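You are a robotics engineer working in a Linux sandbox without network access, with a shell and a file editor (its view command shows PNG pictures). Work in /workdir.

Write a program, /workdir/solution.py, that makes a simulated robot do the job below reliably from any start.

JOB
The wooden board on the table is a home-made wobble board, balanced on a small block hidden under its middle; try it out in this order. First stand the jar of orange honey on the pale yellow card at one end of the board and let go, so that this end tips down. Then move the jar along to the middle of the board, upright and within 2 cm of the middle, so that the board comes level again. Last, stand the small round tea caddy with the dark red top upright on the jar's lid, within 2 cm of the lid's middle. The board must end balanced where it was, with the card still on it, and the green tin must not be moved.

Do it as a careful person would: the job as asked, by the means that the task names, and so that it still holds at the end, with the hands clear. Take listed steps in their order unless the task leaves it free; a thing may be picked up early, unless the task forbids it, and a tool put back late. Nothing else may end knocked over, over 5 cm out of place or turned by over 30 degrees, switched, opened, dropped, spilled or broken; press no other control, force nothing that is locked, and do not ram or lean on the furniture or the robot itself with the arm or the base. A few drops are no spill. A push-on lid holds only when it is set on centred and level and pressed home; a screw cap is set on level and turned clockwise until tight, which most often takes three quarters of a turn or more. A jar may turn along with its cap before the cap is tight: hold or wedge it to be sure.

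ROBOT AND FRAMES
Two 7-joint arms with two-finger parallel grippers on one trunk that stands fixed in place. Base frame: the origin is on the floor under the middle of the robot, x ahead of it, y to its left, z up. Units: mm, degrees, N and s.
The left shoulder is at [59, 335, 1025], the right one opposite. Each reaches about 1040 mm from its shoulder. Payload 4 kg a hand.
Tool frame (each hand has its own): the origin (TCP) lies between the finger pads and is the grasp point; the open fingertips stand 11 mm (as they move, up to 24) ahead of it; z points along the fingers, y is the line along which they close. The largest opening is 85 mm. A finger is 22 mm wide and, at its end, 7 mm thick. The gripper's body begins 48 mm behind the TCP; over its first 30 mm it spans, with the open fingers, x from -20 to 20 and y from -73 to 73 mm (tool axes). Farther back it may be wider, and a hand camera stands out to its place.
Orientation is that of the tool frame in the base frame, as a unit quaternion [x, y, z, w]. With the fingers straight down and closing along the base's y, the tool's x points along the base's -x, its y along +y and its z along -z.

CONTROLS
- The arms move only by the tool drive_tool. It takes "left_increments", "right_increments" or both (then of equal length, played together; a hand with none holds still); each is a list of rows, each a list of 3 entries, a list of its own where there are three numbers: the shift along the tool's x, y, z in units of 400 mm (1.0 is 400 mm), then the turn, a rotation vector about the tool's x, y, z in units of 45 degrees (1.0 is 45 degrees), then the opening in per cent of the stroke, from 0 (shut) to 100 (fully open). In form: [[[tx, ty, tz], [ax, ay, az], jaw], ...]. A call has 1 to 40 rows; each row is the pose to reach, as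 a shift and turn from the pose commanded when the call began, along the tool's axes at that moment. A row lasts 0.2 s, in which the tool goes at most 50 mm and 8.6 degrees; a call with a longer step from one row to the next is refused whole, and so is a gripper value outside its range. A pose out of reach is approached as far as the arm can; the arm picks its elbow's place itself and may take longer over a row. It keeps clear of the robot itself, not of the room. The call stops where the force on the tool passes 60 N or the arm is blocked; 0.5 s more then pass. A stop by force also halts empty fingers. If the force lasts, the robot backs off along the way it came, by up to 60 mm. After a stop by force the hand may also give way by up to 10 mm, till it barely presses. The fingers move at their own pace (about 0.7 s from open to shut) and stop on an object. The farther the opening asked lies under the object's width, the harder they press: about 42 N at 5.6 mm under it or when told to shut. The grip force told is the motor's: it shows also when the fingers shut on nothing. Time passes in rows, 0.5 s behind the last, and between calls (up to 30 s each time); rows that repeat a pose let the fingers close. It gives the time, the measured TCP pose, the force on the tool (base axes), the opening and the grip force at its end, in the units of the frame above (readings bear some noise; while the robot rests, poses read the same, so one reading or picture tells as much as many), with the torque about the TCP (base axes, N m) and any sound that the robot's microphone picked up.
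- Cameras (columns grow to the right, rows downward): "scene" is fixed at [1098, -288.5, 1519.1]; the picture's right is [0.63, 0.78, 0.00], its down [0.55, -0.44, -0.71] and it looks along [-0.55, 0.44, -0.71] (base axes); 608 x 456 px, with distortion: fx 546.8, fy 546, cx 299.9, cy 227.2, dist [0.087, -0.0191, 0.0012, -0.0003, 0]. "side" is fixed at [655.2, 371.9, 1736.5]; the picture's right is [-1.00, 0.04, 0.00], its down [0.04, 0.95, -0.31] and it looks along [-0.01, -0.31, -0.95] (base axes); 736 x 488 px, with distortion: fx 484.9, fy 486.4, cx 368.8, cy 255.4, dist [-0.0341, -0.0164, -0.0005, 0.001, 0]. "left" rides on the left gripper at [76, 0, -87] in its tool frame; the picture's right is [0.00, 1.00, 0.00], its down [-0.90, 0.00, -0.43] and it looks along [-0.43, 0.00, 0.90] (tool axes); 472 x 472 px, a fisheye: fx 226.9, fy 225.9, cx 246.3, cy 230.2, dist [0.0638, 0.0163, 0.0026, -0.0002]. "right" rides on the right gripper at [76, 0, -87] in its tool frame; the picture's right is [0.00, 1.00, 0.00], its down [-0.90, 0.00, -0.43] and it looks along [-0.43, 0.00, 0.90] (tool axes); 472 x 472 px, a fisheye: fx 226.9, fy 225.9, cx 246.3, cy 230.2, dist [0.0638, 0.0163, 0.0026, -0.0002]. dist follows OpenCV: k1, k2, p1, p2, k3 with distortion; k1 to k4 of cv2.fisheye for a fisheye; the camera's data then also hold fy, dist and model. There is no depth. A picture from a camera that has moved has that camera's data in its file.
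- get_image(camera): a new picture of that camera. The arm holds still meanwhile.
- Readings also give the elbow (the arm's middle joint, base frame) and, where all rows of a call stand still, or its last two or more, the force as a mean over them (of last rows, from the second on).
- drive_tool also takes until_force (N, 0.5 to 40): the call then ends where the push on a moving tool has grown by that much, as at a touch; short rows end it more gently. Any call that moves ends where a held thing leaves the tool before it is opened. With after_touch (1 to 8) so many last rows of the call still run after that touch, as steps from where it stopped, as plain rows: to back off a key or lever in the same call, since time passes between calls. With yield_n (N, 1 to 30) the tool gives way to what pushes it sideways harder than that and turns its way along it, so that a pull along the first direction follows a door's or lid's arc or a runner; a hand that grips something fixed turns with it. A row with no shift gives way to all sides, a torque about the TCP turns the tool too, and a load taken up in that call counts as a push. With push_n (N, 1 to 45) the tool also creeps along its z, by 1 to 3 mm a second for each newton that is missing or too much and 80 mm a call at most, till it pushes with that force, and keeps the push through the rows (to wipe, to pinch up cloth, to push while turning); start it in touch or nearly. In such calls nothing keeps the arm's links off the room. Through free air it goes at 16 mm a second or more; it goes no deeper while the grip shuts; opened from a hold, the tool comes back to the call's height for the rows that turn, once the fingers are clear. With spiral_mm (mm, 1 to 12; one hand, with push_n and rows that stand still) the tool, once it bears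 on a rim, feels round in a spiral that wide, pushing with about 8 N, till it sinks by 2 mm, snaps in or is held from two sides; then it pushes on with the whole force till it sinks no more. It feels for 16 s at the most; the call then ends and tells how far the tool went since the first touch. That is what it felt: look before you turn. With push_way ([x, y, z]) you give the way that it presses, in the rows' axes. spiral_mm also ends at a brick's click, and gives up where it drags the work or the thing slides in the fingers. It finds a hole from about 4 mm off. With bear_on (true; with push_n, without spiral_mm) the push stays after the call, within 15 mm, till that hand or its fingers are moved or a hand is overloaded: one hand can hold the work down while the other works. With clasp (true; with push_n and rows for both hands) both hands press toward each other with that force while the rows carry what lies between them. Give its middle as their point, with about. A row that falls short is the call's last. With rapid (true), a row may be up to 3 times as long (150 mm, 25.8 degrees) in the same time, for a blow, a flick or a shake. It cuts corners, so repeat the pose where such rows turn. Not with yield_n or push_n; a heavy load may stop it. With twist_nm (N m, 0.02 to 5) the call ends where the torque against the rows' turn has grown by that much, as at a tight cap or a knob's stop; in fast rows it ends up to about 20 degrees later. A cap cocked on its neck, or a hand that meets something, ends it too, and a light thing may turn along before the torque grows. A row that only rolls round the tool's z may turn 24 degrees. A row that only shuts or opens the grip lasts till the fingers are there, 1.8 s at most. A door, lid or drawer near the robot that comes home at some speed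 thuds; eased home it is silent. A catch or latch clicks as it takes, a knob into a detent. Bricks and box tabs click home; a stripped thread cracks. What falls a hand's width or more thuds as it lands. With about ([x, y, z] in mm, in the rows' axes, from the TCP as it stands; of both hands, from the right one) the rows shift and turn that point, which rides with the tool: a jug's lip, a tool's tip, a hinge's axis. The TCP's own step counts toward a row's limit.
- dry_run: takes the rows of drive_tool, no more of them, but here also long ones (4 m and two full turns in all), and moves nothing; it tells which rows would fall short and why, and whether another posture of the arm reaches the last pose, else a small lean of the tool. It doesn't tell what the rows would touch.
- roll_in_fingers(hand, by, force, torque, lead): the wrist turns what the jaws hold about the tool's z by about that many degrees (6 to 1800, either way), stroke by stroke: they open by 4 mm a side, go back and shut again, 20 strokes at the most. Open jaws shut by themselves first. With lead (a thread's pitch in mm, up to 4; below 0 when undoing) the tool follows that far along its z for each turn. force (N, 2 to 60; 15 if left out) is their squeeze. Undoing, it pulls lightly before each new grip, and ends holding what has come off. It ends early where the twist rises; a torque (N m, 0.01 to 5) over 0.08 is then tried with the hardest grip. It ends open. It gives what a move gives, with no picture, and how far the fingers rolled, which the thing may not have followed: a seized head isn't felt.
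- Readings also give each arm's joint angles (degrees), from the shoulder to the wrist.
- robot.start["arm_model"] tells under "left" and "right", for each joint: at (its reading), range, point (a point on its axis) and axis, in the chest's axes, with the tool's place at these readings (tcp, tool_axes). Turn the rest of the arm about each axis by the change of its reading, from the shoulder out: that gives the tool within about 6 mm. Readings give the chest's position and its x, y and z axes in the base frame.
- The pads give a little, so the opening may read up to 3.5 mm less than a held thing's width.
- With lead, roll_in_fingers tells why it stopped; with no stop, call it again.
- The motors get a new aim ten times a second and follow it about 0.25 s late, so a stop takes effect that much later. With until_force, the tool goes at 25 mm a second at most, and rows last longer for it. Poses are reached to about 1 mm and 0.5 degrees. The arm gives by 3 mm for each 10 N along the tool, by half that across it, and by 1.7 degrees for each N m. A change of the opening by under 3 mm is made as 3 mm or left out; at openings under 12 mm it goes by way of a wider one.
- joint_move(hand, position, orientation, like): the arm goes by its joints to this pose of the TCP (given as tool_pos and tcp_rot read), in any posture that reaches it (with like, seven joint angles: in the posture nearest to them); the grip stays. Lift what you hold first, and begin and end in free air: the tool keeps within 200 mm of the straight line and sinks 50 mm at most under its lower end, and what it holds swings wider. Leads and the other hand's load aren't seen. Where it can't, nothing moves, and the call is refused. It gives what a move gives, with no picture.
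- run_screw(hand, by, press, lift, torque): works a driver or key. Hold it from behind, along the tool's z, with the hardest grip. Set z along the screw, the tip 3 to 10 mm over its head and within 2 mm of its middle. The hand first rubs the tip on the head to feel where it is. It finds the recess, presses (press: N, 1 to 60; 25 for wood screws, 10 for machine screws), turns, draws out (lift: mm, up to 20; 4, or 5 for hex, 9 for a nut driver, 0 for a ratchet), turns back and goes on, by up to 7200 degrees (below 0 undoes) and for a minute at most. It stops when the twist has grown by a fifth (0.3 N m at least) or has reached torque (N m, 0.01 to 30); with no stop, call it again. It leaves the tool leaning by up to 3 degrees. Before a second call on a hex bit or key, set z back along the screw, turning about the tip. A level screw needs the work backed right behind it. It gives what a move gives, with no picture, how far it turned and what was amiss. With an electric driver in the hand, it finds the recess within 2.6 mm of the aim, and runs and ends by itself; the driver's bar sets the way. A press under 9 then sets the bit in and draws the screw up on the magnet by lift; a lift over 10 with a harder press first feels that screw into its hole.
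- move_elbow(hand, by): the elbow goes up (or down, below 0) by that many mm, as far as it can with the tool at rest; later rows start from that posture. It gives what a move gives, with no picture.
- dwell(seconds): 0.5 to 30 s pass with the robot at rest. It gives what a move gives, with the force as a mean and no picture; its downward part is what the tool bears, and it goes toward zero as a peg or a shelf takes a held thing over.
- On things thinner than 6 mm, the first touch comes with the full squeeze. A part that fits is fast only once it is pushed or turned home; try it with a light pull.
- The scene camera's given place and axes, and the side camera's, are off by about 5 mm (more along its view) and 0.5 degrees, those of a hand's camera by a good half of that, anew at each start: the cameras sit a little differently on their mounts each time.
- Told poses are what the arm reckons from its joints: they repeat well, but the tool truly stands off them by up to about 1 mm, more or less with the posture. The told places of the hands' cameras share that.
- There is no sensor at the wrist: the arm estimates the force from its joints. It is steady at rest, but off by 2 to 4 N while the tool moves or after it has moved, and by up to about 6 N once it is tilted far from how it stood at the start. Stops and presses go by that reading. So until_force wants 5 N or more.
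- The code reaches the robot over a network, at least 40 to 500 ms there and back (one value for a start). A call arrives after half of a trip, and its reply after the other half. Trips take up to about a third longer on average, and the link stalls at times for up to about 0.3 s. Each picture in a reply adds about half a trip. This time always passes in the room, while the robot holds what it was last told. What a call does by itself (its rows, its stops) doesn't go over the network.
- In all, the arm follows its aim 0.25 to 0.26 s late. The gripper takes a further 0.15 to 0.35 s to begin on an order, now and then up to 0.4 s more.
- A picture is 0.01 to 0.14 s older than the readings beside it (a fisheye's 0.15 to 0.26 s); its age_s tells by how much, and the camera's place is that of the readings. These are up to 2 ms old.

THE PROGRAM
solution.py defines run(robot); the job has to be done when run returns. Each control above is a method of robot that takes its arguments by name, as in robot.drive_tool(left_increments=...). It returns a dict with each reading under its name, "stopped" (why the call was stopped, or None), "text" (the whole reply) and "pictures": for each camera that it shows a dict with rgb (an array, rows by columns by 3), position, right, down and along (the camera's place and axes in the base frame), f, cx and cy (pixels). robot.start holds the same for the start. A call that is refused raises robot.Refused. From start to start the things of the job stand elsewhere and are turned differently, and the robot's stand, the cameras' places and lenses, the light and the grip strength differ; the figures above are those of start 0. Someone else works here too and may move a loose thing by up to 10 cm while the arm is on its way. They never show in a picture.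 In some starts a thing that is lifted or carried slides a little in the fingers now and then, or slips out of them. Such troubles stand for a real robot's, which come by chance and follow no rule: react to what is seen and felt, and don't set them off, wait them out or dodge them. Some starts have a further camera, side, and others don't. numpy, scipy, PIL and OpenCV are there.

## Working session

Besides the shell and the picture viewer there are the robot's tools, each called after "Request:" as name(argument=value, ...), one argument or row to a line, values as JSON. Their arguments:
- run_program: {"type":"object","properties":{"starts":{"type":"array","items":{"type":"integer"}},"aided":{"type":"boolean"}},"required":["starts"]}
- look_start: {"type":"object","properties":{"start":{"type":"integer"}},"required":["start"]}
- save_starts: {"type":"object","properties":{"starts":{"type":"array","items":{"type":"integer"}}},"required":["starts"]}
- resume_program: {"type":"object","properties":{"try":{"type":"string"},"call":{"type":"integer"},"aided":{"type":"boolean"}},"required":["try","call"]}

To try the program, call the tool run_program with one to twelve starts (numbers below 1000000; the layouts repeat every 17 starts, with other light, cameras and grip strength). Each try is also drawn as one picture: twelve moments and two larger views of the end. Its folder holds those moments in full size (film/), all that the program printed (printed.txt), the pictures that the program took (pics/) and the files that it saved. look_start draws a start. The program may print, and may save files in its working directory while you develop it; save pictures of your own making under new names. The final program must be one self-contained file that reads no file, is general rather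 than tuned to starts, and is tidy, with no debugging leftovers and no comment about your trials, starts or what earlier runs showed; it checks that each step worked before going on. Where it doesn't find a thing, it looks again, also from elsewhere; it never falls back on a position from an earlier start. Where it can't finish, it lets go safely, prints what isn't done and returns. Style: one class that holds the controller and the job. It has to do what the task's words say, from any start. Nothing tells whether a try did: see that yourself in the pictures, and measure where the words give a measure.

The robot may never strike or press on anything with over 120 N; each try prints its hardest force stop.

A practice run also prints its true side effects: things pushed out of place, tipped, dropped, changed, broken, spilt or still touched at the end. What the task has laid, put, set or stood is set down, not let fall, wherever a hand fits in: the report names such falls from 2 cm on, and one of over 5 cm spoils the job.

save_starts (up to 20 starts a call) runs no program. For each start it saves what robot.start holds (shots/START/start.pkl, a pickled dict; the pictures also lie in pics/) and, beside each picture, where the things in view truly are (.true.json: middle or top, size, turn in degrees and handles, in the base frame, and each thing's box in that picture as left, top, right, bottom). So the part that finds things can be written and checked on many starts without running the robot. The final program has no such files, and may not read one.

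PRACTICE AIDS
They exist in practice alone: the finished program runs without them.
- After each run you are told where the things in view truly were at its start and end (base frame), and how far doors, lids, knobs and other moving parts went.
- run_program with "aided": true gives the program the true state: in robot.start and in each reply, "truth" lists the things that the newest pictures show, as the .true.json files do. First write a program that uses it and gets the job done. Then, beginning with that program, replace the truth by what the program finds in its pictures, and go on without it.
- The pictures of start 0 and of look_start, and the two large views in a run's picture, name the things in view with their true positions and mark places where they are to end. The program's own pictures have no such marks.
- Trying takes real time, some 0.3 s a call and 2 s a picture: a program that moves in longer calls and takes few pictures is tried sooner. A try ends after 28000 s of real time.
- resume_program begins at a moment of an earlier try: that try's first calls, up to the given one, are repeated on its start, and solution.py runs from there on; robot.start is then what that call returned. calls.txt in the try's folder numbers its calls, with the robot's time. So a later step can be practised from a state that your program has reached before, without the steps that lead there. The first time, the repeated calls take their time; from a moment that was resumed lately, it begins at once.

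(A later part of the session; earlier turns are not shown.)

Request:
run_program(
  starts=[1,2,3,4,5,6,7,8,9,10,11,12],
  aided=true,
)

```text
start 1: the program ran to its end; ended at 99 s after 63 calls; force stops 0; side effects: none; picture: runs/004_start1/film.png
truly, at the start (base frame, mm): sealed jar of orchard honey middle [586.0, -272.0, 795.0], turned -130.0 degrees; time card 11 middle [772.0, -25.0, 778.0], turned 132.0 degrees; bread board middle [780.0, 0.0, 771.0], turned 180.0 degrees; caddy of black tea middle [533.0, 47.0, 770.0], turned 79.0 degrees
truly, at the end (base frame, mm): sealed jar of orchard honey middle [780.0, -1.0, 824.0], turned -111.0 degrees; time card 11 middle [772.0, -26.0, 778.0], turned 132.0 degrees; bread board middle [780.0, 0.0, 771.0], turned 180.0 degrees; caddy of black tea middle [780.0, -1.0, 889.0], turned 84.0 degrees; tin of peas middle [950.0, -361.0, 805.0], turned 180.0 degrees
.0 
r [773.  -47.8 842.8] None 51.5 [772.2, -47.6, 843.0] F [-1.5, 1.0, -0.8] w 85.2 0.0 
r [773.  -47.8 842.8] None 53.9 [772.4, -47.7, 843.3] F [-1.4, 0.9, -0.7] w 68.8 31.4 
r [773.  -47.8 864.8] None 55.8 [772.6, -48.1, 865.1] F [-0.4, 0.3, -5.4] w 68.8 31.5 
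         jar [773.0, -48.0, 842.0] -114.0 0
         card [772.0, -26.0, 778.0] 132.0 0
         board [780.0, 0.0, 771.0] 180.0 0
r [780.   0. 862.] None 57.6 [780.0, 0.3, 861.8] F [0.2, 0.8, -4.3] w 68.8 31.1 
         jar [780.0, 0.0, 839.0] -112.0 0
r [780.   0. 842.] stopped in row 10 (right hand): the force on the tool changed by as much as was asked; the commanded pose now lies on the row's line, as far along as the tool got 61.0 [780.0, 0.5, 846.8] F [-0.1, 1.5, -1.5] w 68.8 31.6 
         jar [780.0, 0.0, 824.0] -112.0 0
r dwell None 62.2 [779.6, -0.2, 846.9] F [0.0, 0.6, -2.2] w 68.8 31.5 
   expected [780.   0. 847.]
r [780.    0.5 846.8] None 64.0 [779.7, -0.4, 846.7] F [-0.7, 0.9, 0.2] w 84.8 0.1 
r [687.7 -38.5 960. ] None 66.8 [685.9, -39.7, 959.1] F [-0.7, 0.1, 0.4] w 84.8 0.1 
r [ 600 -300 1000] None 69.7 [598.5, -301.1, 998.7] F [0.2, 0.8, -1.3] w 84.8 0.0 
l [716.5  29.5 960. ] None 71.9 [715.8, 28.6, 960.9] F [-0.6, -1.8, 0.5] w 85.2 0.0 
l [533.  47. 848.] None 74.9 [532.1, 47.2, 847.9] F [0.6, -0.9, 1.9] w 85.2 0.0 
l [533.  47. 778.] None 78.9 [532.1, 46.7, 779.0] F [0.1, 0.0, 0.3] w 85.2 0.0 
l [533.  47. 778.] None 81.6 [531.5, 46.7, 778.7] F [-0.7, -0.6, -0.4] w 50.8 31.3 
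l [533.  47. 823.] None 84.0 [531.3, 46.7, 823.5] F [0.5, -2.7, -1.2] w 50.8 31.2 
         caddy [532.0, 46.0, 815.0] 78.0 0
l [780.   0. 917.] None 87.8 [778.3, -0.1, 916.2] F [-0.7, -1.6, 0.6] w 50.8 31.0 
         caddy [779.0, -1.0, 908.0] 84.0 0
l [780.   0. 892.] stopped in row 12 (left hand): the force on the tool changed by as much as was asked; the commanded pose now lies on the row's line, as far along as the tool got 91.9 [778.9, -0.7, 897.5] F [0.4, 0.6, 1.2] w 50.8 30.9 
         caddy [780.0, -1.0, 889.0] 84.0 0
l dwell None 93.2 [778.9, -0.7, 897.5] F [0.5, 0.5, 1.0] w 50.8 31.1 
   expected [780.   0. 897.]
l [778.9  -0.7 897.5] None 95.0 [779.0, -0.7, 897.7] F [0.9, -1.3, -0.3] w 85.2 0.0 
l [ 716.5   29.5 1000. ] None 97.4 [717.1, 28.9, 1000.3] F [0.5, 0.4, -0.5] w 85.2 0.1 
{'jar': ([780.0, -1.0, 824.0], -111.0, 0), 'card': ([772.0, -26.0, 778.0], 132.0, 0), 'board': ([780.0, 0.0, 771.0], 180.0, 0), 'caddy': ([780.0, -1.0, 889.0], 84.0, 0), 'tin': ([950.0, -361.0, 805.0], 180.0, 0)}

start 2: the program ran to its end; ended at 108 s after 74 calls; force stops 0; side effects: none; picture: runs/004_start2/film.png
truly, at the start (base frame, mm): sealed jar of orchard honey middle [695.0, -262.0, 795.0], turned 45.0 degrees; time card 11 middle [798.0, -69.0, 778.0], turned 33.0 degrees; bread board middle [780.0, 0.0, 771.0], turned 180.0 degrees; caddy of black tea middle [777.0, 284.0, 770.0], turned -68.0 degrees
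truly, at the end (base frame, mm): sealed jar of orchard honey middle [779.0, 1.0, 823.0], turned 63.0 degrees; time card 11 middle [798.0, -70.0, 778.0], turned 33.0 degrees; bread board middle [780.0, 0.0, 771.0], turned 180.0 degrees; caddy of black tea middle [779.0, 2.0, 888.0], turned -85.0 degrees; tin of peas middle [950.0, -401.0, 805.0], turned 180.0 degrees
0.6, -0.4] w 67.2 34.5 
         jar [780.0, 0.0, 824.0] 63.0 0
r dwell None 58.4 [779.0, 0.0, 846.7] F [-0.2, 0.3, -0.8] w 67.2 33.8 
   expected [780.   0. 847.]
r [778.9   0.  846.7] None 60.3 [779.0, 0.0, 846.6] F [-0.3, -0.1, 0.9] w 85.3 0.0 
         jar [779.0, 1.0, 824.0] 63.0 1
r [685.9 -33.9 960. ] None 63.0 [686.3, -34.4, 959.7] F [1.6, 0.5, -0.9] w 85.3 0.1 
r [ 600 -300 1000] None 66.0 [601.0, -300.8, 1000.3] F [1.2, 0.8, -0.5] w 85.3 0.2 
l [716.5  29.5 960. ] None 68.1 [716.0, 29.7, 960.8] F [-1.0, 1.9, 0.1] w 85.3 0.0 
l [777. 284. 848.] None 71.3 [776.6, 284.7, 848.1] F [-2.4, 1.9, 1.6] w 85.3 0.1 
l [777. 284. 778.] None 75.1 [776.6, 284.4, 777.9] F [-0.3, 1.4, 2.4] w 85.3 0.0 
l [777. 284. 778.] None 77.6 [776.6, 284.5, 778.2] F [-0.1, 1.3, 2.5] w 51.6 33.3 
l [777. 284. 823.] stopped in row 6 (left hand): the held thing left the tool; the commanded pose is now the measured one 79.8 [776.6, 284.4, 823.4] F [-0.5, 2.2, 0.8] w 27.5 2.0 
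         caddy [773.0, 289.0, 770.0] -64.0 0
SLIPPED caddy
l [776.6 284.4 823.4] None 82.1 [776.5, 284.4, 823.3] F [-0.4, 2.1, 0.8] w 84.8 0.2 
l [777. 284. 848.] None 83.0 [776.6, 284.1, 847.8] F [-0.3, 2.2, 1.7] w 84.8 0.2 
l [773. 289. 848.] None 84.7 [772.8, 289.6, 847.5] F [-0.2, 2.2, 1.3] w 84.8 0.0 
l [773. 289. 778.] None 88.5 [772.7, 289.0, 778.1] F [-1.1, 1.5, 1.2] w 84.8 0.1 
l [773. 289. 778.] None 90.9 [772.7, 289.5, 778.0] F [-1.1, 1.4, 1.4] w 52.1 33.4 
l [773. 289. 823.] None 93.1 [772.5, 288.9, 823.2] F [-1.3, 1.7, 1.0] w 52.1 33.0 
         caddy [773.0, 289.0, 815.0] -64.0 0
l [779.   1. 917.] None 97.0 [779.0, 1.1, 916.5] F [-1.2, 1.1, 0.4] w 52.1 32.8 
         caddy [780.0, 1.0, 909.0] -85.0 0
l [779.   1. 892.] stopped in row 13 (left hand): the force on the tool changed by as much as was asked; the commanded pose now lies on the row's line, as far along as the tool got 101.2 [779.0, 1.1, 896.8] F [-0.9, 1.0, 2.2] w 52.1 33.5 
         caddy [780.0, 1.0, 889.0] -85.0 0
l dwell None 102.5 [779.1, 0.9, 897.0] F [-0.7, 1.6, 2.0] w 52.1 33.7 
   expected [779.   1. 897.]
l [779.    1.1 896.8] None 104.2 [778.8, 1.0, 896.3] F [-1.0, 1.6, 1.2] w 85.3 0.0 
         caddy [779.0, 2.0, 888.0] -85.0 1
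l [ 716.5   29.5 1000. ] None 106.7 [717.0, 29.2, 1000.3] F [-0.8, 1.8, 1.6] w 85.3 0.3 
{'jar': ([779.0, 1.0, 823.0], 63.0, 1), 'card': ([798.0, -70.0, 778.0], 33.0, 0), 'board': ([780.0, 0.0, 771.0], 180.0, 0), 'caddy': ([779.0, 2.0, 888.0], -85.0, 1), 'tin': ([950.0, -401.0, 805.0], 180.0, 0)}

start 3: the program ran to its end; ended at 171 s after 137 calls; force stops 0; side effects: caddy black tipped; caddy black was dropped, not set down; picture: runs/004_start3/film.png
truly, at the start (base frame, mm): sealed jar of orchard honey middle [800.0, -233.0, 795.0], turned -14.0 degrees; time card 11 middle [763.0, 64.0, 778.0], turned 65.0 degrees; bread board middle [780.0, 100.0, 771.0], turned 180.0 degrees; caddy of black tea middle [887.0, 294.0, 770.0], turned -135.0 degrees
truly, at the end (base frame, mm): sealed jar of orchard honey middle [799.0, -235.0, 795.0], turned -12.0 degrees; time card 11 middle [763.0, 64.0, 778.0], turned 65.0 degrees; bread board middle [780.0, 100.0, 771.0], turned 180.0 degrees; caddy of black tea middle [809.0, -173.0, 776.0], turned 170.0 degrees; tin of peas middle [1014.0, -200.0, 805.0], turned 180.0 degrees
r [ 800. -233.  888.] None 115.3 [356.9, -490.7, 1072.6] F [1.4, -0.2, -0.1] w 85.2 0.1 
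r [ 800. -233.  888.] None 116.7 [356.9, -490.9, 1073.0] F [1.8, -0.6, -0.2] w 85.2 0.1 
r [ 800. -233.  818.] None 120.3 [357.3, -529.8, 1013.3] F [2.4, 0.8, 0.5] w 85.2 0.0 
r [ 800. -233.  818.] None 123.0 [357.3, -529.7, 1013.6] F [2.5, 0.8, 0.4] w 0.0 20.4 
r [ 800. -233.  840.] None 124.4 [357.3, -516.9, 1032.0] F [2.4, -2.4, -1.4] w 0.0 20.7 
SLIPPED jar
r [ 800. -233.  840.] None 126.8 [357.3, -517.2, 1032.1] F [2.6, -2.3, -1.2] w 85.2 0.1 
r [ 800. -233.  888.] None 127.8 [356.5, -490.7, 1072.6] F [1.7, -0.7, -1.0] w 85.2 0.1 
r [780. 100. 862.] None 132.9 [163.9, -460.1, 1032.4] F [2.3, 0.3, -0.2] w 84.8 0.1 
r [780. 100. 842.] None 135.7 [164.6, -470.8, 1015.6] F [-0.1, -0.7, 0.3] w 84.8 0.1 
r dwell None 136.8 [164.9, -471.0, 1015.7] F [0.3, 0.2, 0.2] w 84.8 0.1 
   expected [780. 100. 847.]
r [780. 100. 842.] None 138.0 [164.9, -471.0, 1015.7] F [0.3, 0.2, 0.1] w 84.8 0.1 
r [692.9  50.9 960. ] None 140.7 [168.3, -491.5, 1168.7] F [0.8, 0.9, 0.9] w 85.2 0.1 
r [ 600 -300 1000] None 142.2 [264.1, -554.8, 1227.2] F [2.2, 0.8, 0.7] w 85.2 0.1 
l [713.4 121.7 960. ] None 144.0 [713.0, 121.9, 959.7] F [-2.9, 0.9, -0.7] w 85.2 0.1 
l [887. 294. 848.] None 147.1 [886.4, 294.4, 847.9] F [-1.9, 1.0, -1.0] w 85.2 0.0 
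l [887. 294. 778.] None 150.7 [887.3, 294.0, 778.5] F [-1.9, -0.4, -0.1] w 85.2 0.1 
l [887. 294. 778.] None 153.3 [887.1, 294.3, 778.8] F [-2.3, -0.6, -0.1] w 50.4 23.8 
l [887. 294. 823.] None 155.3 [887.2, 294.3, 823.7] F [-2.0, 0.8, -2.0] w 50.4 23.6 
         caddy [887.0, 294.0, 815.0] -135.0 0
l [ 800. -233.  888.] None 161.2 [805.7, -183.3, 887.5] F [-3.4, 0.6, 0.3] w 50.4 23.8 
         caddy [805.0, -184.0, 879.0] -167.0 0
l [ 800. -233.  863.] None 164.8 [806.2, -184.0, 868.6] F [-4.0, -0.1, 5.9] w 50.4 23.7 
         caddy [806.0, -184.0, 860.0] -167.0 1
l dwell None 165.9 [806.2, -184.0, 868.6] F [-3.9, -0.2, 5.7] w 50.4 23.8 
   expected [ 800. -233.  868.]
l [ 800. -233.  863.] None 168.1 [806.2, -183.9, 868.6] F [-2.5, -1.0, 0.9] w 85.2 0.0 
         jar [799.0, -235.0, 795.0] -12.0 0
         caddy [809.0, -173.0, 776.0] 170.0 90
l [ 713.4  121.7 1000. ] None 170.1 [803.8, -182.6, 911.1] F [-2.3, -0.2, -0.5] w 85.2 0.0 
{'jar': ([799.0, -235.0, 795.0], -12.0, 0), 'card': ([763.0, 64.0, 778.0], 65.0, 0), 'board': ([780.0, 100.0, 771.0], 180.0, 0), 'caddy': ([809.0, -173.0, 776.0], 170.0, 90), 'tin': ([1014.0, -200.0, 805.0], 180.0, 0)}

start 4: the program ran to its end; ended at 82 s after 63 calls; force stops 0; side effects: none; picture: runs/004_start4/film.png
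truly, at the start (base frame, mm): sealed jar of orchard honey middle [566.0, -157.0, 795.0], turned 75.0 degrees; time card 11 middle [761.0, -70.0, 778.0], turned 107.0 degrees; bread board middle [780.0, -50.0, 771.0], turned -180.0 degrees; caddy of black tea middle [752.0, 224.0, 770.0], turned 44.0 degrees
truly, at the end (base frame, mm): sealed jar of orchard honey middle [780.0, -51.0, 824.0], turned 77.0 degrees; time card 11 middle [761.0, -70.0, 778.0], turned 107.0 degrees; bread board middle [780.0, -50.0, 771.0], turned 180.0 degrees; caddy of black tea middle [780.0, -53.0, 889.0], turned 24.0 degrees; tin of peas middle [920.0, -350.0, 805.0], turned -180.0 degrees
dwell None 35.4 [686.2, -82.9, 959.8] F [5.5, 0.0, 2.4] w 85.3 0.1 
r [762.  -97.8 912.8] None 37.1 [762.8, -97.2, 912.5] F [7.1, 0.9, 2.1] w 85.3 0.0 
r [762.  -97.8 842.8] None 40.5 [762.3, -97.2, 842.7] F [3.6, 0.4, 3.8] w 85.3 0.0 
r [762.  -97.8 842.8] None 42.7 [762.2, -97.6, 842.4] F [3.5, 0.4, 3.8] w 69.9 41.8 
r [762.  -97.8 864.8] None 43.9 [762.6, -96.9, 864.9] F [5.3, 0.2, -1.5] w 69.9 41.4 
         jar [762.0, -97.0, 842.0] 75.0 0
         card [761.0, -70.0, 778.0] 107.0 0
         board [780.0, -50.0, 771.0] 180.0 0
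r [780. -50. 862.] None 45.8 [780.9, -49.3, 861.7] F [3.6, 1.3, -0.7] w 69.9 41.7 
         jar [781.0, -50.0, 839.0] 77.0 0
r [780. -50. 842.] stopped in row 10 (right hand): the force on the tool changed by as much as was asked; the commanded pose now lies on the row's line, as far along as the tool got 48.8 [781.2, -49.5, 846.1] F [6.2, 1.8, 2.3] w 69.9 41.8 
         jar [781.0, -50.0, 824.0] 77.0 0
r dwell None 49.8 [780.4, -49.8, 846.0] F [6.2, 1.4, 0.7] w 69.9 41.5 
   expected [780. -50. 847.]
r [781.2 -49.5 846.1] None 51.4 [780.4, -49.8, 845.9] F [5.9, 0.5, 1.9] w 85.3 0.1 
r [685.7 -83.2 960. ] None 53.9 [684.2, -83.8, 959.4] F [3.0, 0.5, 3.9] w 85.3 0.1 
r [ 600 -300 1000] None 56.7 [599.5, -299.7, 1000.2] F [3.0, -1.4, 1.9] w 85.3 0.1 
l [718.3 -17.  960. ] None 58.9 [718.2, -17.5, 959.8] F [4.0, -0.2, -1.6] w 85.3 0.0 
l [752. 224. 848.] None 61.7 [751.6, 223.5, 848.1] F [3.7, -1.1, -2.7] w 85.3 0.1 
l [752. 224. 778.] None 65.1 [751.8, 223.7, 778.0] F [3.8, -0.4, -3.8] w 85.3 0.0 
l [752. 224. 778.] None 67.0 [751.7, 223.8, 778.5] F [3.7, -1.0, -3.2] w 51.2 41.1 
l [752. 224. 823.] None 68.8 [751.8, 223.9, 823.4] F [4.4, 1.3, -2.1] w 51.2 41.8 
         caddy [752.0, 223.0, 815.0] 43.0 0
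l [780. -51. 917.] None 72.6 [780.0, -51.4, 917.0] F [3.7, 0.0, -1.3] w 51.2 41.6 
         caddy [779.0, -53.0, 908.0] 24.0 0
l [780. -51. 892.] None 75.9 [780.6, -51.7, 897.2] F [3.9, 0.5, 1.8] w 51.2 40.6 
         caddy [780.0, -53.0, 889.0] 24.0 0
l dwell None 76.9 [780.5, -51.5, 897.3] F [4.1, 0.0, 1.3] w 51.2 41.9 
   expected [780. -51. 897.]
l [780. -51. 892.] None 79.1 [780.3, -51.5, 897.4] F [3.8, 0.0, -2.1] w 85.3 0.1 
l [ 718.3  -17.  1000. ] None 81.5 [717.8, -17.3, 1000.5] F [3.3, 0.3, -1.2] w 85.3 0.0 
{'jar': ([780.0, -51.0, 824.0], 77.0, 0), 'card': ([761.0, -70.0, 778.0], 107.0, 0), 'board': ([780.0, -50.0, 771.0], 180.0, 0), 'caddy': ([780.0, -53.0, 889.0], 24.0, 0), 'tin': ([920.0, -350.0, 805.0], -180.0, 0)}

start 5: the program ran to its end; ended at 92 s after 67 calls; force stops 0; side effects: none; picture: runs/004_start5/film.png
truly, at the start (base frame, mm): sealed jar of orchard honey middle [723.0, -288.0, 795.0], turned 177.0 degrees; time card 11 middle [751.0, -104.0, 778.0], turned -173.0 degrees; bread board middle [780.0, -50.0, 771.0], turned 180.0 degrees; caddy of black tea middle [625.0, 157.0, 770.0], turned 50.0 degrees
truly, at the end (base frame, mm): sealed jar of orchard honey middle [781.0, -51.0, 824.0], turned -167.0 degrees; time card 11 middle [751.0, -104.0, 778.0], turned -173.0 degrees; bread board middle [780.0, -51.0, 771.0], turned 179.0 degrees; caddy of black tea middle [783.0, -49.0, 889.0], turned 40.0 degrees; tin of peas middle [950.0, -428.0, 805.0], turned 180.0 degrees
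7, 839.7] F [0.4, 0.5, -0.7] w 85.2 0.0 
r [ 750.  -113.8  840.8] None 49.6 [750.1, -114.6, 840.8] F [0.3, 0.1, -0.4] w 68.7 38.0 
r [ 750.  -113.8  862.8] None 51.1 [749.7, -113.5, 861.8] F [0.7, -0.3, -5.4] w 68.7 38.2 
         jar [750.0, -114.0, 839.0] -171.0 0
         card [751.0, -105.0, 778.0] -173.0 0
         board [780.0, -51.0, 771.0] 180.0 0
r [780. -50. 862.] None 53.4 [779.5, -50.6, 860.9] F [0.0, 0.0, -4.1] w 68.7 37.9 
         jar [780.0, -51.0, 838.0] -167.0 0
r [780. -50. 842.] stopped in row 10 (right hand): the force on the tool changed by as much as was asked; the commanded pose now lies on the row's line, as far along as the tool got 56.5 [779.5, -50.1, 846.2] F [0.1, -0.7, -1.5] w 68.7 38.1 
         jar [780.0, -50.0, 824.0] -167.0 0
r dwell None 57.7 [779.8, -50.1, 846.3] F [0.1, -0.5, -2.3] w 68.7 37.7 
   expected [780. -50. 847.]
r [779.5 -50.1 846.2] None 59.3 [779.8, -50.2, 846.2] F [0.7, -0.1, -0.1] w 85.2 0.1 
r [685.1 -81.7 960. ] None 62.0 [685.3, -82.4, 959.6] F [-0.3, 0.7, -0.4] w 85.2 0.1 
r [ 600 -300 1000] None 64.3 [598.6, -299.9, 999.6] F [-0.1, -0.1, 0.0] w 85.2 0.0 
l [718.3 -17.  960. ] None 66.6 [718.9, -17.3, 959.6] F [0.2, 0.2, -0.9] w 85.2 0.0 
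l [625. 157. 848.] None 69.3 [624.8, 157.3, 848.4] F [0.0, 0.4, -0.5] w 85.2 0.1 
l [625. 157. 778.] None 73.0 [624.9, 156.9, 778.3] F [0.1, -0.7, -0.8] w 85.2 0.0 
l [625. 157. 778.] None 75.3 [624.9, 156.9, 778.7] F [-0.2, -0.5, -0.8] w 51.3 38.2 
l [625. 157. 823.] None 77.4 [625.0, 157.8, 823.9] F [0.2, -1.6, -2.7] w 51.3 38.4 
         caddy [626.0, 159.0, 815.0] 50.0 0
l [781. -51. 917.] None 81.2 [781.1, -50.8, 916.8] F [-1.6, -0.6, -2.3] w 51.3 38.3 
         caddy [782.0, -50.0, 908.0] 40.0 0
l [781. -51. 892.] stopped in row 13 (left hand): the force on the tool changed by as much as was asked; the commanded pose now lies on the row's line, as far along as the tool got 85.1 [781.5, -51.0, 897.0] F [-0.1, 0.5, 0.9] w 51.3 38.2 
         caddy [782.0, -50.0, 889.0] 40.0 0
l dwell None 86.2 [781.6, -51.0, 897.1] F [-0.3, 0.5, 0.4] w 51.3 38.5 
   expected [781. -51. 897.]
l [781.5 -51.  897. ] None 88.1 [781.6, -51.0, 897.1] F [-0.3, 0.3, 0.6] w 85.2 0.0 
l [ 718.3  -17.  1000. ] None 90.6 [717.6, -15.8, 1000.1] F [0.6, -0.9, -0.9] w 85.2 0.1 
{'jar': ([781.0, -51.0, 824.0], -167.0, 0), 'card': ([751.0, -104.0, 778.0], -173.0, 0), 'board': ([780.0, -51.0, 771.0], 179.0, 0), 'caddy': ([783.0, -49.0, 889.0], 40.0, 0), 'tin': ([950.0, -428.0, 805.0], 180.0, 0)}

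start 6: the program ran to its end; ended at 90 s after 65 calls; force stops 0; side effects: tab was pushed out of place; card shelf card was pushed out of place; picture: runs/004_start6/film.png
truly, at the start (base frame, mm): sealed jar of orchard honey middle [673.0, -171.0, 795.0], turned 39.0 degrees; time card 11 middle [780.0, -30.0, 778.0], turned -90.0 degrees; bread board middle [780.0, 50.0, 771.0], turned 180.0 degrees; caddy of black tea middle [720.0, 337.0, 770.0], turned 0.0 degrees
truly, at the end (base frame, mm): sealed jar of orchard honey middle [712.0, -123.0, 795.0], turned 172.0 degrees; time card 11 middle [728.0, 34.0, 778.0], turned -12.0 degrees; bread board middle [812.0, 135.0, 771.0], turned 173.0 degrees; caddy of black tea middle [711.0, -125.0, 860.0], turned -36.0 degrees; tin of peas middle [950.0, -361.0, 805.0], turned 180.0 degrees
0 
r [702. -38. 840.] None 46.6 [702.0, -38.8, 840.5] F [-0.1, -1.0, -3.1] w 69.1 22.0 
         jar [702.0, -38.0, 817.0] 51.0 0
r [780.  50. 862.] None 50.3 [780.1, 49.8, 862.8] F [0.0, -0.2, -2.3] w 69.1 21.8 
         jar [780.0, 50.0, 839.0] 55.0 0
r [780.  50. 842.] None 53.8 [780.0, 50.2, 842.5] F [0.1, -0.9, 0.0] w 69.1 21.6 
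         jar [780.0, 51.0, 819.0] 55.0 0
         card [803.0, 54.0, 771.0] -97.0 6
         board [812.0, 134.0, 772.0] 174.0 6
r dwell None 54.9 [779.8, 50.2, 842.1] F [-0.1, -0.6, 0.0] w 69.1 21.7 
         card [803.0, 54.0, 770.0] -97.0 7
         board [812.0, 134.0, 772.0] 174.0 7
   expected [780.  50. 847.]
r [780.  50. 842.] None 56.5 [779.8, 50.2, 842.1] F [-0.2, -1.4, 2.3] w 85.1 0.1 
         jar [712.0, -123.0, 795.0] 172.0 0
         card [728.0, 34.0, 774.0] -12.0 2
         board [812.0, 135.0, 771.0] 173.0 2
r [687.9  11.  960. ] None 59.1 [688.7, 9.8, 961.1] F [-0.3, 0.5, 1.0] w 85.1 0.1 
         card [728.0, 34.0, 778.0] -12.0 0
         board [812.0, 135.0, 771.0] 173.0 0
r [ 600 -300 1000] None 62.0 [602.2, -301.5, 1001.0] F [-0.1, -1.1, 1.1] w 85.1 0.1 
l [714.9  75.7 960. ] None 63.8 [714.2, 74.0, 960.6] F [0.9, 1.9, 0.9] w 85.1 0.0 
l [720. 337. 848.] None 66.7 [720.1, 335.7, 847.1] F [-0.5, 1.3, 0.1] w 85.1 0.0 
l [720. 337. 778.] None 70.2 [719.6, 335.7, 777.6] F [-0.5, -0.2, 2.2] w 85.1 0.0 
l [720. 337. 778.] None 72.3 [719.5, 335.8, 778.1] F [-0.1, 0.2, 2.3] w 51.8 22.0 
l [720. 337. 823.] None 74.2 [719.9, 336.2, 823.3] F [0.4, 1.7, -1.3] w 51.8 21.8 
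         caddy [720.0, 336.0, 815.0] -1.0 0
l [ 712. -123.  888.] None 79.2 [709.2, -124.3, 888.6] F [0.7, 2.2, -0.9] w 51.8 20.8 
         caddy [710.0, -125.0, 880.0] -36.0 0
l [ 712. -123.  863.] stopped in row 13 (left hand): the force on the tool changed by as much as was asked; the commanded pose now lies on the row's line, as far along as the tool got 83.0 [710.1, -124.5, 868.3] F [2.0, 1.2, 1.7] w 51.8 21.7 
         caddy [711.0, -125.0, 860.0] -36.0 0
l dwell None 84.1 [710.1, -124.5, 868.3] F [2.0, 1.3, 1.4] w 51.8 21.9 
   expected [ 712. -123.  868.]
l [ 710.1 -124.5  868.3] None 85.9 [710.1, -124.5, 868.3] F [2.0, 1.3, 1.1] w 85.1 0.1 
l [ 714.9   75.7 1000. ] None 89.3 [715.0, 76.6, 999.7] F [1.4, 1.1, 1.8] w 85.1 0.0 
{'jar': ([712.0, -123.0, 795.0], 172.0, 0), 'card': ([728.0, 34.0, 778.0], -12.0, 0), 'board': ([812.0, 135.0, 771.0], 173.0, 0), 'caddy': ([711.0, -125.0, 860.0], -36.0, 0), 'tin': ([950.0, -361.0, 805.0], 180.0, 0)}

start 7: the program ran to its end; ended at 195 s after 153 calls; force stops 0; side effects: none; picture: runs/004_start7/film.png
truly, at the start (base frame, mm): sealed jar of orchard honey middle [611.0, -307.0, 795.0], turned -82.0 degrees; time card 11 middle [771.0, -95.0, 778.0], turned -173.0 degrees; bread board middle [780.0, -50.0, 771.0], turned -180.0 degrees; caddy of black tea middle [582.0, -55.0, 770.0], turned -147.0 degrees
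truly, at the end (base frame, mm): sealed jar of orchard honey middle [611.0, -307.0, 795.0], turned -82.0 degrees; time card 11 middle [771.0, -95.0, 778.0], turned -173.0 degrees; bread board middle [780.0, -50.0, 771.0], turned -180.0 degrees; caddy of black tea middle [610.0, -308.0, 860.0], turned -152.0 degrees; tin of peas middle [883.0, -350.0, 805.0], turned -180.0 degrees
w 85.2 0.0 
l [582. -55. 848.] None 152.2 [582.2, -55.1, 848.3] F [0.6, -0.5, -0.3] w 85.2 0.2 
l [582. -55. 778.] stopped in row 13 (left hand): the force on the tool changed by as much as was asked; the commanded pose now lies on the row's line, as far along as the tool got 155.6 [582.4, -56.0, 796.7] F [0.4, -0.4, 0.4] w 85.2 0.1 
         caddy [550.0, -125.0, 770.0] -144.0 0
MOVED late caddy
l [582. -55. 848.] None 156.8 [581.1, -53.8, 848.5] F [1.5, 0.1, 0.2] w 85.2 0.1 
l [ 550. -125.  848.] None 158.3 [549.6, -124.9, 848.7] F [1.6, -0.5, -0.9] w 85.2 0.2 
l [ 550. -125.  778.] None 162.0 [550.6, -124.6, 778.2] F [2.2, -0.1, 2.7] w 85.2 0.1 
l [ 550. -125.  778.] None 164.2 [550.5, -124.6, 778.0] F [2.1, -0.1, 2.8] w 50.8 35.0 
l [ 550. -125.  823.] stopped in row 6 (left hand): the held thing left the tool; the commanded pose is now the measured one 166.4 [549.7, -124.1, 823.5] F [1.5, -0.4, -1.2] w 38.8 1.4 
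         caddy [553.0, -127.0, 770.0] -145.0 0
SLIPPED caddy
l [ 549.7 -124.1  823.5] None 168.7 [549.7, -124.3, 823.7] F [1.5, -0.4, -1.1] w 85.2 0.0 
l [ 550. -125.  848.] None 169.7 [550.5, -124.9, 847.9] F [0.7, -0.1, -0.1] w 85.2 0.2 
l [ 553. -127.  848.] None 171.1 [552.9, -126.8, 848.1] F [0.4, -0.2, 0.4] w 85.2 0.0 
l [ 553. -127.  778.] None 174.8 [552.7, -126.5, 778.0] F [1.5, 0.4, 1.3] w 85.2 0.0 
l [ 553. -127.  778.] None 177.4 [552.6, -126.4, 778.3] F [1.6, 0.5, 1.2] w 50.5 34.2 
l [ 553. -127.  823.] None 179.5 [552.8, -126.9, 822.9] F [0.1, -1.0, -1.9] w 50.5 34.5 
         caddy [552.0, -128.0, 815.0] -146.0 0
l [ 611. -307.  888.] None 182.3 [610.0, -307.7, 888.0] F [-1.3, -0.4, -1.6] w 50.5 34.7 
         caddy [609.0, -309.0, 880.0] -152.0 0
l [ 611. -307.  863.] stopped in row 13 (left hand): the force on the tool changed by as much as was asked; the commanded pose now lies on the row's line, as far along as the tool got 186.1 [611.1, -306.7, 868.5] F [1.6, 0.0, 1.8] w 50.5 34.8 
         caddy [611.0, -308.0, 860.0] -152.0 0
l dwell None 187.3 [611.1, -306.7, 868.5] F [1.6, 0.0, 1.2] w 50.5 35.0 
   expected [ 611. -307.  868.]
l [ 611.1 -306.7  868.5] None 189.0 [611.1, -306.7, 868.5] F [1.6, 0.0, 0.9] w 85.2 0.0 
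l [ 718.3  -17.  1000. ] None 193.9 [716.7, -17.1, 999.8] F [0.8, 0.0, 0.5] w 85.2 0.1 
{'jar': ([611.0, -307.0, 795.0], -82.0, 0), 'card': ([771.0, -95.0, 778.0], -173.0, 0), 'board': ([780.0, -50.0, 771.0], -180.0, 0), 'caddy': ([610.0, -308.0, 860.0], -152.0, 0), 'tin': ([883.0, -350.0, 805.0], -180.0, 0)}

start 8: the program ran to its end; ended at 182 s after 137 calls; force stops 0; side effects: caddy black was dropped, not set down; picture: runs/004_start8/film.png
truly, at the start (base frame, mm): sealed jar of orchard honey middle [761.0, -364.0, 795.0], turned -54.0 degrees; time card 11 middle [748.0, -71.0, 778.0], turned 32.0 degrees; bread board middle [780.0, 0.0, 771.0], turned -180.0 degrees; caddy of black tea middle [834.0, 291.0, 770.0], turned -14.0 degrees
truly, at the end (base frame, mm): sealed jar of orchard honey middle [761.0, -364.0, 795.0], turned -54.0 degrees; time card 11 middle [748.0, -71.0, 778.0], turned 32.0 degrees; bread board middle [780.0, 0.0, 771.0], turned -180.0 degrees; caddy of black tea middle [782.0, -228.0, 770.0], turned -52.0 degrees; tin of peas middle [950.0, -336.0, 805.0], turned -180.0 degrees
121.3 [413.9, -560.4, 884.0] F [-0.4, -1.6, -1.1] w 85.2 0.1 
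r [ 761. -364.  888.] None 122.3 [415.2, -537.8, 926.2] F [1.0, -0.2, -2.0] w 85.2 0.1 
r [ 761. -364.  888.] None 123.9 [415.2, -538.0, 925.9] F [1.0, -0.1, -1.9] w 85.2 0.0 
r [ 761. -364.  818.] None 127.6 [413.0, -570.8, 864.3] F [-0.8, 0.1, 0.5] w 85.2 0.1 
r [ 761. -364.  818.] None 130.1 [412.7, -570.9, 864.6] F [-0.8, -1.8, 0.2] w 0.0 15.4 
r [ 761. -364.  840.] None 131.5 [414.0, -560.2, 884.0] F [0.5, -0.2, 0.9] w 0.0 16.3 
SLIPPED jar
r [ 761. -364.  840.] None 133.6 [413.8, -560.5, 883.8] F [0.4, -0.3, 0.9] w 85.2 0.1 
r [ 761. -364.  888.] None 134.7 [415.4, -537.9, 925.9] F [-1.2, -0.5, -0.4] w 85.2 0.0 
r [780.   0. 862.] None 143.2 [54.9, -492.0, 884.7] F [-0.8, -0.1, 0.6] w 85.2 0.0 
r [780.   0. 842.] None 146.1 [54.7, -501.5, 867.3] F [0.0, 0.0, 0.6] w 85.2 0.0 
r dwell None 147.2 [54.7, -501.6, 867.4] F [0.0, 0.1, 0.6] w 85.2 0.1 
   expected [780.   0. 847.]
r [780.   0. 842.] None 148.5 [54.7, -501.6, 867.4] F [-0.2, 0.0, 0.5] w 85.2 0.1 
r [686.6 -35.8 960. ] None 149.5 [55.4, -490.2, 888.0] F [-1.4, -1.4, 0.0] w 85.2 0.0 
r [ 600 -300 1000] None 152.2 [317.4, -574.7, 943.9] F [-2.2, -2.0, -1.2] w 85.2 0.0 
l [716.5  29.5 960. ] None 154.3 [716.8, 28.4, 959.6] F [-0.7, 1.3, -0.7] w 85.2 0.0 
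l [834. 291. 848.] None 157.6 [833.5, 291.7, 848.1] F [-0.1, 0.4, 0.1] w 85.2 0.0 
l [834. 291. 778.] None 161.3 [833.9, 291.2, 777.7] F [-0.1, -0.7, -0.3] w 85.2 0.1 
l [834. 291. 778.] None 163.6 [834.2, 291.0, 778.1] F [-0.2, -0.6, -0.3] w 50.8 20.5 
l [834. 291. 823.] None 165.7 [834.0, 290.8, 823.7] F [-0.6, 0.5, -0.8] w 50.8 20.4 
         caddy [834.0, 291.0, 815.0] -14.0 0
l [ 761. -364.  888.] None 171.7 [775.4, -224.1, 887.9] F [-0.8, 1.8, -0.3] w 50.4 20.0 
         caddy [775.0, -224.0, 878.0] -50.0 4
l [ 761. -364.  863.] None 175.5 [775.2, -223.6, 862.1] F [-0.6, 0.4, -0.7] w 50.4 19.6 
         caddy [774.0, -223.0, 852.0] -50.0 3
l dwell None 176.6 [775.3, -223.7, 862.4] F [-0.5, 0.3, -0.7] w 50.4 19.1 
   expected [ 761. -364.  868.]
l [ 761. -364.  863.] None 178.3 [775.3, -223.7, 862.5] F [-0.3, 0.2, -0.4] w 85.2 0.0 
         caddy [782.0, -228.0, 770.0] -52.0 0
l [ 716.5   29.5 1000. ] None 180.5 [772.8, -222.3, 910.7] F [-1.5, 0.7, -0.5] w 85.2 0.2 
{'jar': ([761.0, -364.0, 795.0], -54.0, 0), 'card': ([748.0, -71.0, 778.0], 32.0, 0), 'board': ([780.0, 0.0, 771.0], -180.0, 0), 'caddy': ([782.0, -228.0, 770.0], -52.0, 0), 'tin': ([950.0, -336.0, 805.0], -180.0, 0)}

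start 9: the program ran to its end; ended at 114 s after 63 calls; force stops 0; side effects: tab was pushed out of place; picture: runs/004_start9/film.png
truly, at the start (base frame, mm): sealed jar of orchard honey middle [637.0, -353.0, 795.0], turned 146.0 degrees; time card 11 middle [754.0, -88.0, 778.0], turned -159.0 degrees; bread board middle [780.0, -50.0, 771.0], turned 180.0 degrees; caddy of black tea middle [686.0, 357.0, 770.0], turned -161.0 degrees
truly, at the end (base frame, mm): sealed jar of orchard honey middle [778.0, -48.0, 820.0], turned 167.0 degrees; time card 11 middle [778.0, -35.0, 776.0], turned -158.0 degrees; bread board middle [805.0, -3.0, 772.0], turned -178.0 degrees; caddy of black tea middle [779.0, -48.0, 885.0], turned 167.0 degrees
 
         jar [752.0, -95.0, 820.0] 164.0 6
         card [752.0, -82.0, 776.0] -160.0 6
         board [780.0, -51.0, 772.0] 180.0 6
r [780. -50. 862.] None 63.9 [780.4, -50.1, 865.3] F [-0.9, -3.3, 4.6] w 66.5 24.4 
         jar [778.0, -47.0, 820.0] 167.0 6
         card [778.0, -35.0, 776.0] -157.0 6
         board [804.0, -3.0, 772.0] -178.0 6
r [780. -50. 842.] stopped in row 5 (right hand): the force on the tool changed by as much as was asked; the commanded pose now lies on the row's line, as far along as the tool got 66.3 [780.5, -49.5, 865.4] F [1.2, -1.6, 1.3] w 66.5 24.4 
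r dwell None 67.7 [779.6, -50.2, 865.1] F [2.0, -0.7, 0.4] w 66.5 24.6 
   expected [780. -50. 847.]
r [780.5 -49.5 865.4] None 70.0 [779.5, -50.2, 865.1] F [2.0, -0.6, -0.2] w 85.0 0.0 
         jar [778.0, -48.0, 820.0] 167.0 7
         card [778.0, -35.0, 776.0] -157.0 7
         board [804.0, -2.0, 772.0] -178.0 7
r [685.8 -83.5 960. ] None 72.7 [684.5, -84.2, 959.4] F [1.4, 1.2, -1.7] w 85.0 0.1 
r [ 600 -300 1000] None 75.5 [598.3, -300.1, 1001.2] F [0.1, 1.4, -0.3] w 85.0 0.1 
l [718.3 -17.  960. ] None 78.8 [719.1, -15.3, 960.9] F [1.2, 0.6, -0.4] w 85.0 0.1 
l [686. 357. 848.] None 83.1 [686.3, 358.1, 848.8] F [1.3, -0.7, 0.5] w 85.0 0.2 
l [686. 357. 778.] None 87.5 [686.4, 357.8, 778.6] F [2.3, -1.4, 1.4] w 85.0 0.0 
l [686. 357. 778.] None 90.7 [686.7, 357.8, 779.1] F [1.5, -0.8, 3.5] w 50.4 24.7 
l [686. 357. 823.] None 94.2 [686.3, 358.0, 823.1] F [1.9, -1.9, -2.8] w 50.4 24.7 
         caddy [686.0, 358.0, 814.0] -161.0 0
l [778. -48. 913.] None 100.0 [777.9, -47.5, 913.5] F [1.4, -0.4, -2.5] w 50.4 24.3 
         caddy [778.0, -47.0, 904.0] 170.0 0
l [778. -48. 888.] stopped in row 12 (left hand): the force on the tool changed by as much as was asked; the commanded pose now lies on the row's line, as far along as the tool got 104.5 [778.9, -47.7, 897.2] F [1.5, -0.9, 1.6] w 50.4 24.6 
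         caddy [779.0, -47.0, 888.0] 170.0 0
l dwell None 105.9 [779.0, -47.7, 897.2] F [1.4, -1.1, 1.2] w 50.4 24.7 
   expected [778. -48. 893.]
l [778.9 -47.7 897.2] None 108.8 [778.2, -48.4, 896.2] F [2.1, 0.2, 0.3] w 85.0 0.0 
         caddy [779.0, -48.0, 885.0] 167.0 7
l [ 718.3  -17.  1000. ] None 111.3 [717.9, -16.7, 998.5] F [2.4, -0.5, -0.4] w 85.0 0.2 
{'jar': ([778.0, -48.0, 820.0], 167.0, 7), 'card': ([778.0, -35.0, 776.0], -158.0, 7), 'board': ([805.0, -3.0, 772.0], -178.0, 7), 'caddy': ([779.0, -48.0, 885.0], 167.0, 7), 'tin': ([1043.0, -350.0, 805.0], 180.0, 0)}

start 10: the program ran to its end; ended at 170 s after 137 calls; force stops 0; side effects: none; picture: runs/004_start10/film.png
truly, at the start (base frame, mm): sealed jar of orchard honey middle [647.0, -266.0, 795.0], turned 46.0 degrees; time card 11 middle [796.0, -82.0, 778.0], turned -99.0 degrees; bread board middle [780.0, 0.0, 771.0], turned 180.0 degrees; caddy of black tea middle [544.0, 85.0, 770.0], turned 29.0 degrees
truly, at the end (base frame, mm): sealed jar of orchard honey middle [647.0, -266.0, 795.0], turned 46.0 degrees; time card 11 middle [796.0, -82.0, 778.0], turned -99.0 degrees; bread board middle [780.0, 0.0, 771.0], turned 180.0 degrees; caddy of black tea middle [646.0, -266.0, 860.0], turned 11.0 degrees
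0.5] w 84.8 0.1 
r [ 647. -266.  888.] None 113.7 [470.2, -312.4, 962.2] F [3.2, 0.7, 0.5] w 84.8 0.0 
r [ 647. -266.  818.] None 117.2 [486.0, -342.8, 902.0] F [2.3, 1.6, 1.6] w 84.8 0.1 
r [ 647. -266.  818.] None 119.5 [486.5, -342.9, 902.0] F [1.6, 2.1, 2.1] w 0.0 19.1 
r [ 647. -266.  840.] None 120.8 [481.4, -333.1, 920.7] F [1.4, 0.6, 0.2] w 0.0 20.0 
SLIPPED jar
r [ 647. -266.  840.] None 123.0 [481.4, -333.3, 920.9] F [1.7, 0.7, 0.1] w 84.8 0.1 
r [ 647. -266.  888.] None 124.0 [469.7, -312.2, 963.0] F [2.5, 1.3, 0.2] w 84.8 0.1 
r [780.   0. 862.] None 130.5 [214.3, -311.9, 865.3] F [1.5, 0.4, 0.3] w 84.8 0.1 
r [780.   0. 842.] None 132.4 [216.2, -315.9, 859.0] F [-0.8, 1.2, -0.9] w 84.8 0.0 
r dwell None 133.5 [216.2, -315.8, 859.0] F [-0.8, 1.1, -1.0] w 84.8 0.1 
   expected [780.   0. 847.]
r [780.   0. 842.] None 134.7 [216.2, -315.9, 859.0] F [-0.7, 1.1, -1.0] w 84.8 0.1 
r [685.4 -32.5 960. ] None 136.6 [206.6, -298.2, 895.3] F [4.0, 0.2, 0.5] w 84.8 0.1 
r [ 600 -300 1000] None 138.9 [436.9, -252.2, 953.8] F [4.0, -0.3, -0.8] w 84.8 0.0 
l [716.5  29.5 960. ] None 140.9 [716.7, 29.4, 960.0] F [-0.2, -0.1, 0.9] w 85.1 0.1 
l [544.  85. 848.] None 143.4 [543.7, 85.6, 847.2] F [-0.1, -0.3, 0.7] w 85.1 0.1 
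l [544.  85. 778.] None 146.9 [543.4, 85.5, 778.0] F [0.1, -1.1, 0.4] w 85.1 0.1 
l [544.  85. 778.] None 149.1 [544.3, 85.4, 778.2] F [-0.5, 0.1, 0.6] w 51.5 23.4 
l [544.  85. 823.] None 151.0 [544.1, 85.6, 823.3] F [0.1, 0.0, -1.5] w 51.5 24.0 
         caddy [544.0, 85.0, 815.0] 29.0 0
l [ 647. -266.  888.] None 157.4 [646.9, -265.3, 887.6] F [0.8, 0.6, -0.5] w 51.5 23.2 
         caddy [647.0, -265.0, 880.0] 11.0 0
l [ 647. -266.  863.] stopped in row 13 (left hand): the force on the tool changed by as much as was asked; the commanded pose now lies on the row's line, as far along as the tool got 161.2 [647.2, -265.4, 868.1] F [-1.0, 1.0, 0.7] w 51.5 23.0 
         caddy [648.0, -266.0, 860.0] 11.0 0
l dwell None 162.3 [647.2, -265.5, 868.1] F [-1.0, 0.9, 0.5] w 51.5 23.7 
   expected [ 647. -266.  868.]
l [ 647.2 -265.4  868.1] None 164.9 [646.4, -265.2, 868.0] F [0.3, -0.2, 0.2] w 85.1 0.1 
         caddy [646.0, -266.0, 860.0] 11.0 0
l [ 716.5   29.5 1000. ] None 169.4 [718.4, 29.1, 999.2] F [-0.1, 0.0, -0.1] w 85.1 0.0 
{'jar': ([647.0, -266.0, 795.0], 46.0, 0), 'card': ([796.0, -82.0, 778.0], -99.0, 0), 'board': ([780.0, 0.0, 771.0], 180.0, 0), 'caddy': ([646.0, -266.0, 860.0], 11.0, 0), 'tin': ([950.0, -392.0, 805.0], 180.0, 0)}

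start 11: the program ran to its end; ended at 142 s after 88 calls; force stops 0; side effects: none; picture: runs/004_start11/film.png
truly, at the start (base frame, mm): sealed jar of orchard honey middle [673.0, -282.0, 795.0], turned -13.0 degrees; time card 11 middle [765.0, -89.0, 778.0], turned 55.0 degrees; bread board middle [780.0, -50.0, 771.0], turned 180.0 degrees; caddy of black tea middle [621.0, -50.0, 770.0], turned 172.0 degrees
truly, at the end (base frame, mm): sealed jar of orchard honey middle [781.0, -50.0, 824.0], turned 44.0 degrees; time card 11 middle [772.0, -75.0, 778.0], turned 50.0 degrees; bread board middle [779.0, -40.0, 771.0], turned -180.0 degrees; caddy of black tea middle [782.0, -51.0, 889.0], turned 178.0 degrees
[-1.7, 0.8, -0.3] w 85.2 0.0 
r [ 772.  -106.8  910.8] None 85.0 [772.2, -106.3, 910.5] F [-1.7, 1.1, 0.1] w 85.2 0.0 
r [ 772.  -106.8  840.8] None 89.2 [771.9, -106.0, 840.4] F [-0.8, 0.0, 1.6] w 85.2 0.0 
r [ 772.  -106.8  840.8] None 91.8 [771.9, -106.4, 841.1] F [-0.8, 1.2, 2.4] w 69.6 42.2 
r [ 772.  -106.8  862.8] None 93.8 [772.2, -106.6, 863.0] F [-0.4, 2.0, -3.9] w 69.6 42.9 
         jar [772.0, -106.0, 840.0] 41.0 0
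         card [771.0, -75.0, 778.0] 50.0 0
         board [778.0, -40.0, 771.0] -180.0 0
r [780. -50. 862.] None 95.9 [780.5, -50.4, 861.7] F [-1.2, 0.4, -2.5] w 69.6 42.2 
         jar [780.0, -50.0, 838.0] 44.0 0
r [780. -50. 842.] stopped in row 10 (right hand): the force on the tool changed by as much as was asked; the commanded pose now lies on the row's line, as far along as the tool got 99.6 [780.4, -49.7, 847.1] F [-1.4, 1.6, -0.8] w 69.6 42.3 
         jar [780.0, -49.0, 824.0] 44.0 0
r dwell None 101.0 [780.5, -49.6, 847.1] F [-1.7, 1.4, -1.6] w 69.6 42.1 
   expected [780. -50. 847.]
r [780.4 -49.7 847.1] None 102.9 [780.5, -49.6, 847.0] F [-1.5, 1.7, 0.9] w 85.2 0.1 
r [685.5 -82.6 960. ] None 105.5 [684.7, -82.9, 960.4] F [-0.8, 1.1, -0.9] w 85.2 0.0 
r [ 600 -300 1000] None 108.4 [600.7, -301.5, 1001.2] F [-1.8, 1.3, -0.3] w 85.2 0.1 
l [718.3 -17.  960. ] None 111.6 [718.5, -15.9, 959.6] F [1.2, 0.6, -1.5] w 85.2 0.0 
l [621. -50. 848.] None 114.5 [620.8, -48.6, 847.2] F [1.0, 2.0, 1.3] w 85.2 0.0 
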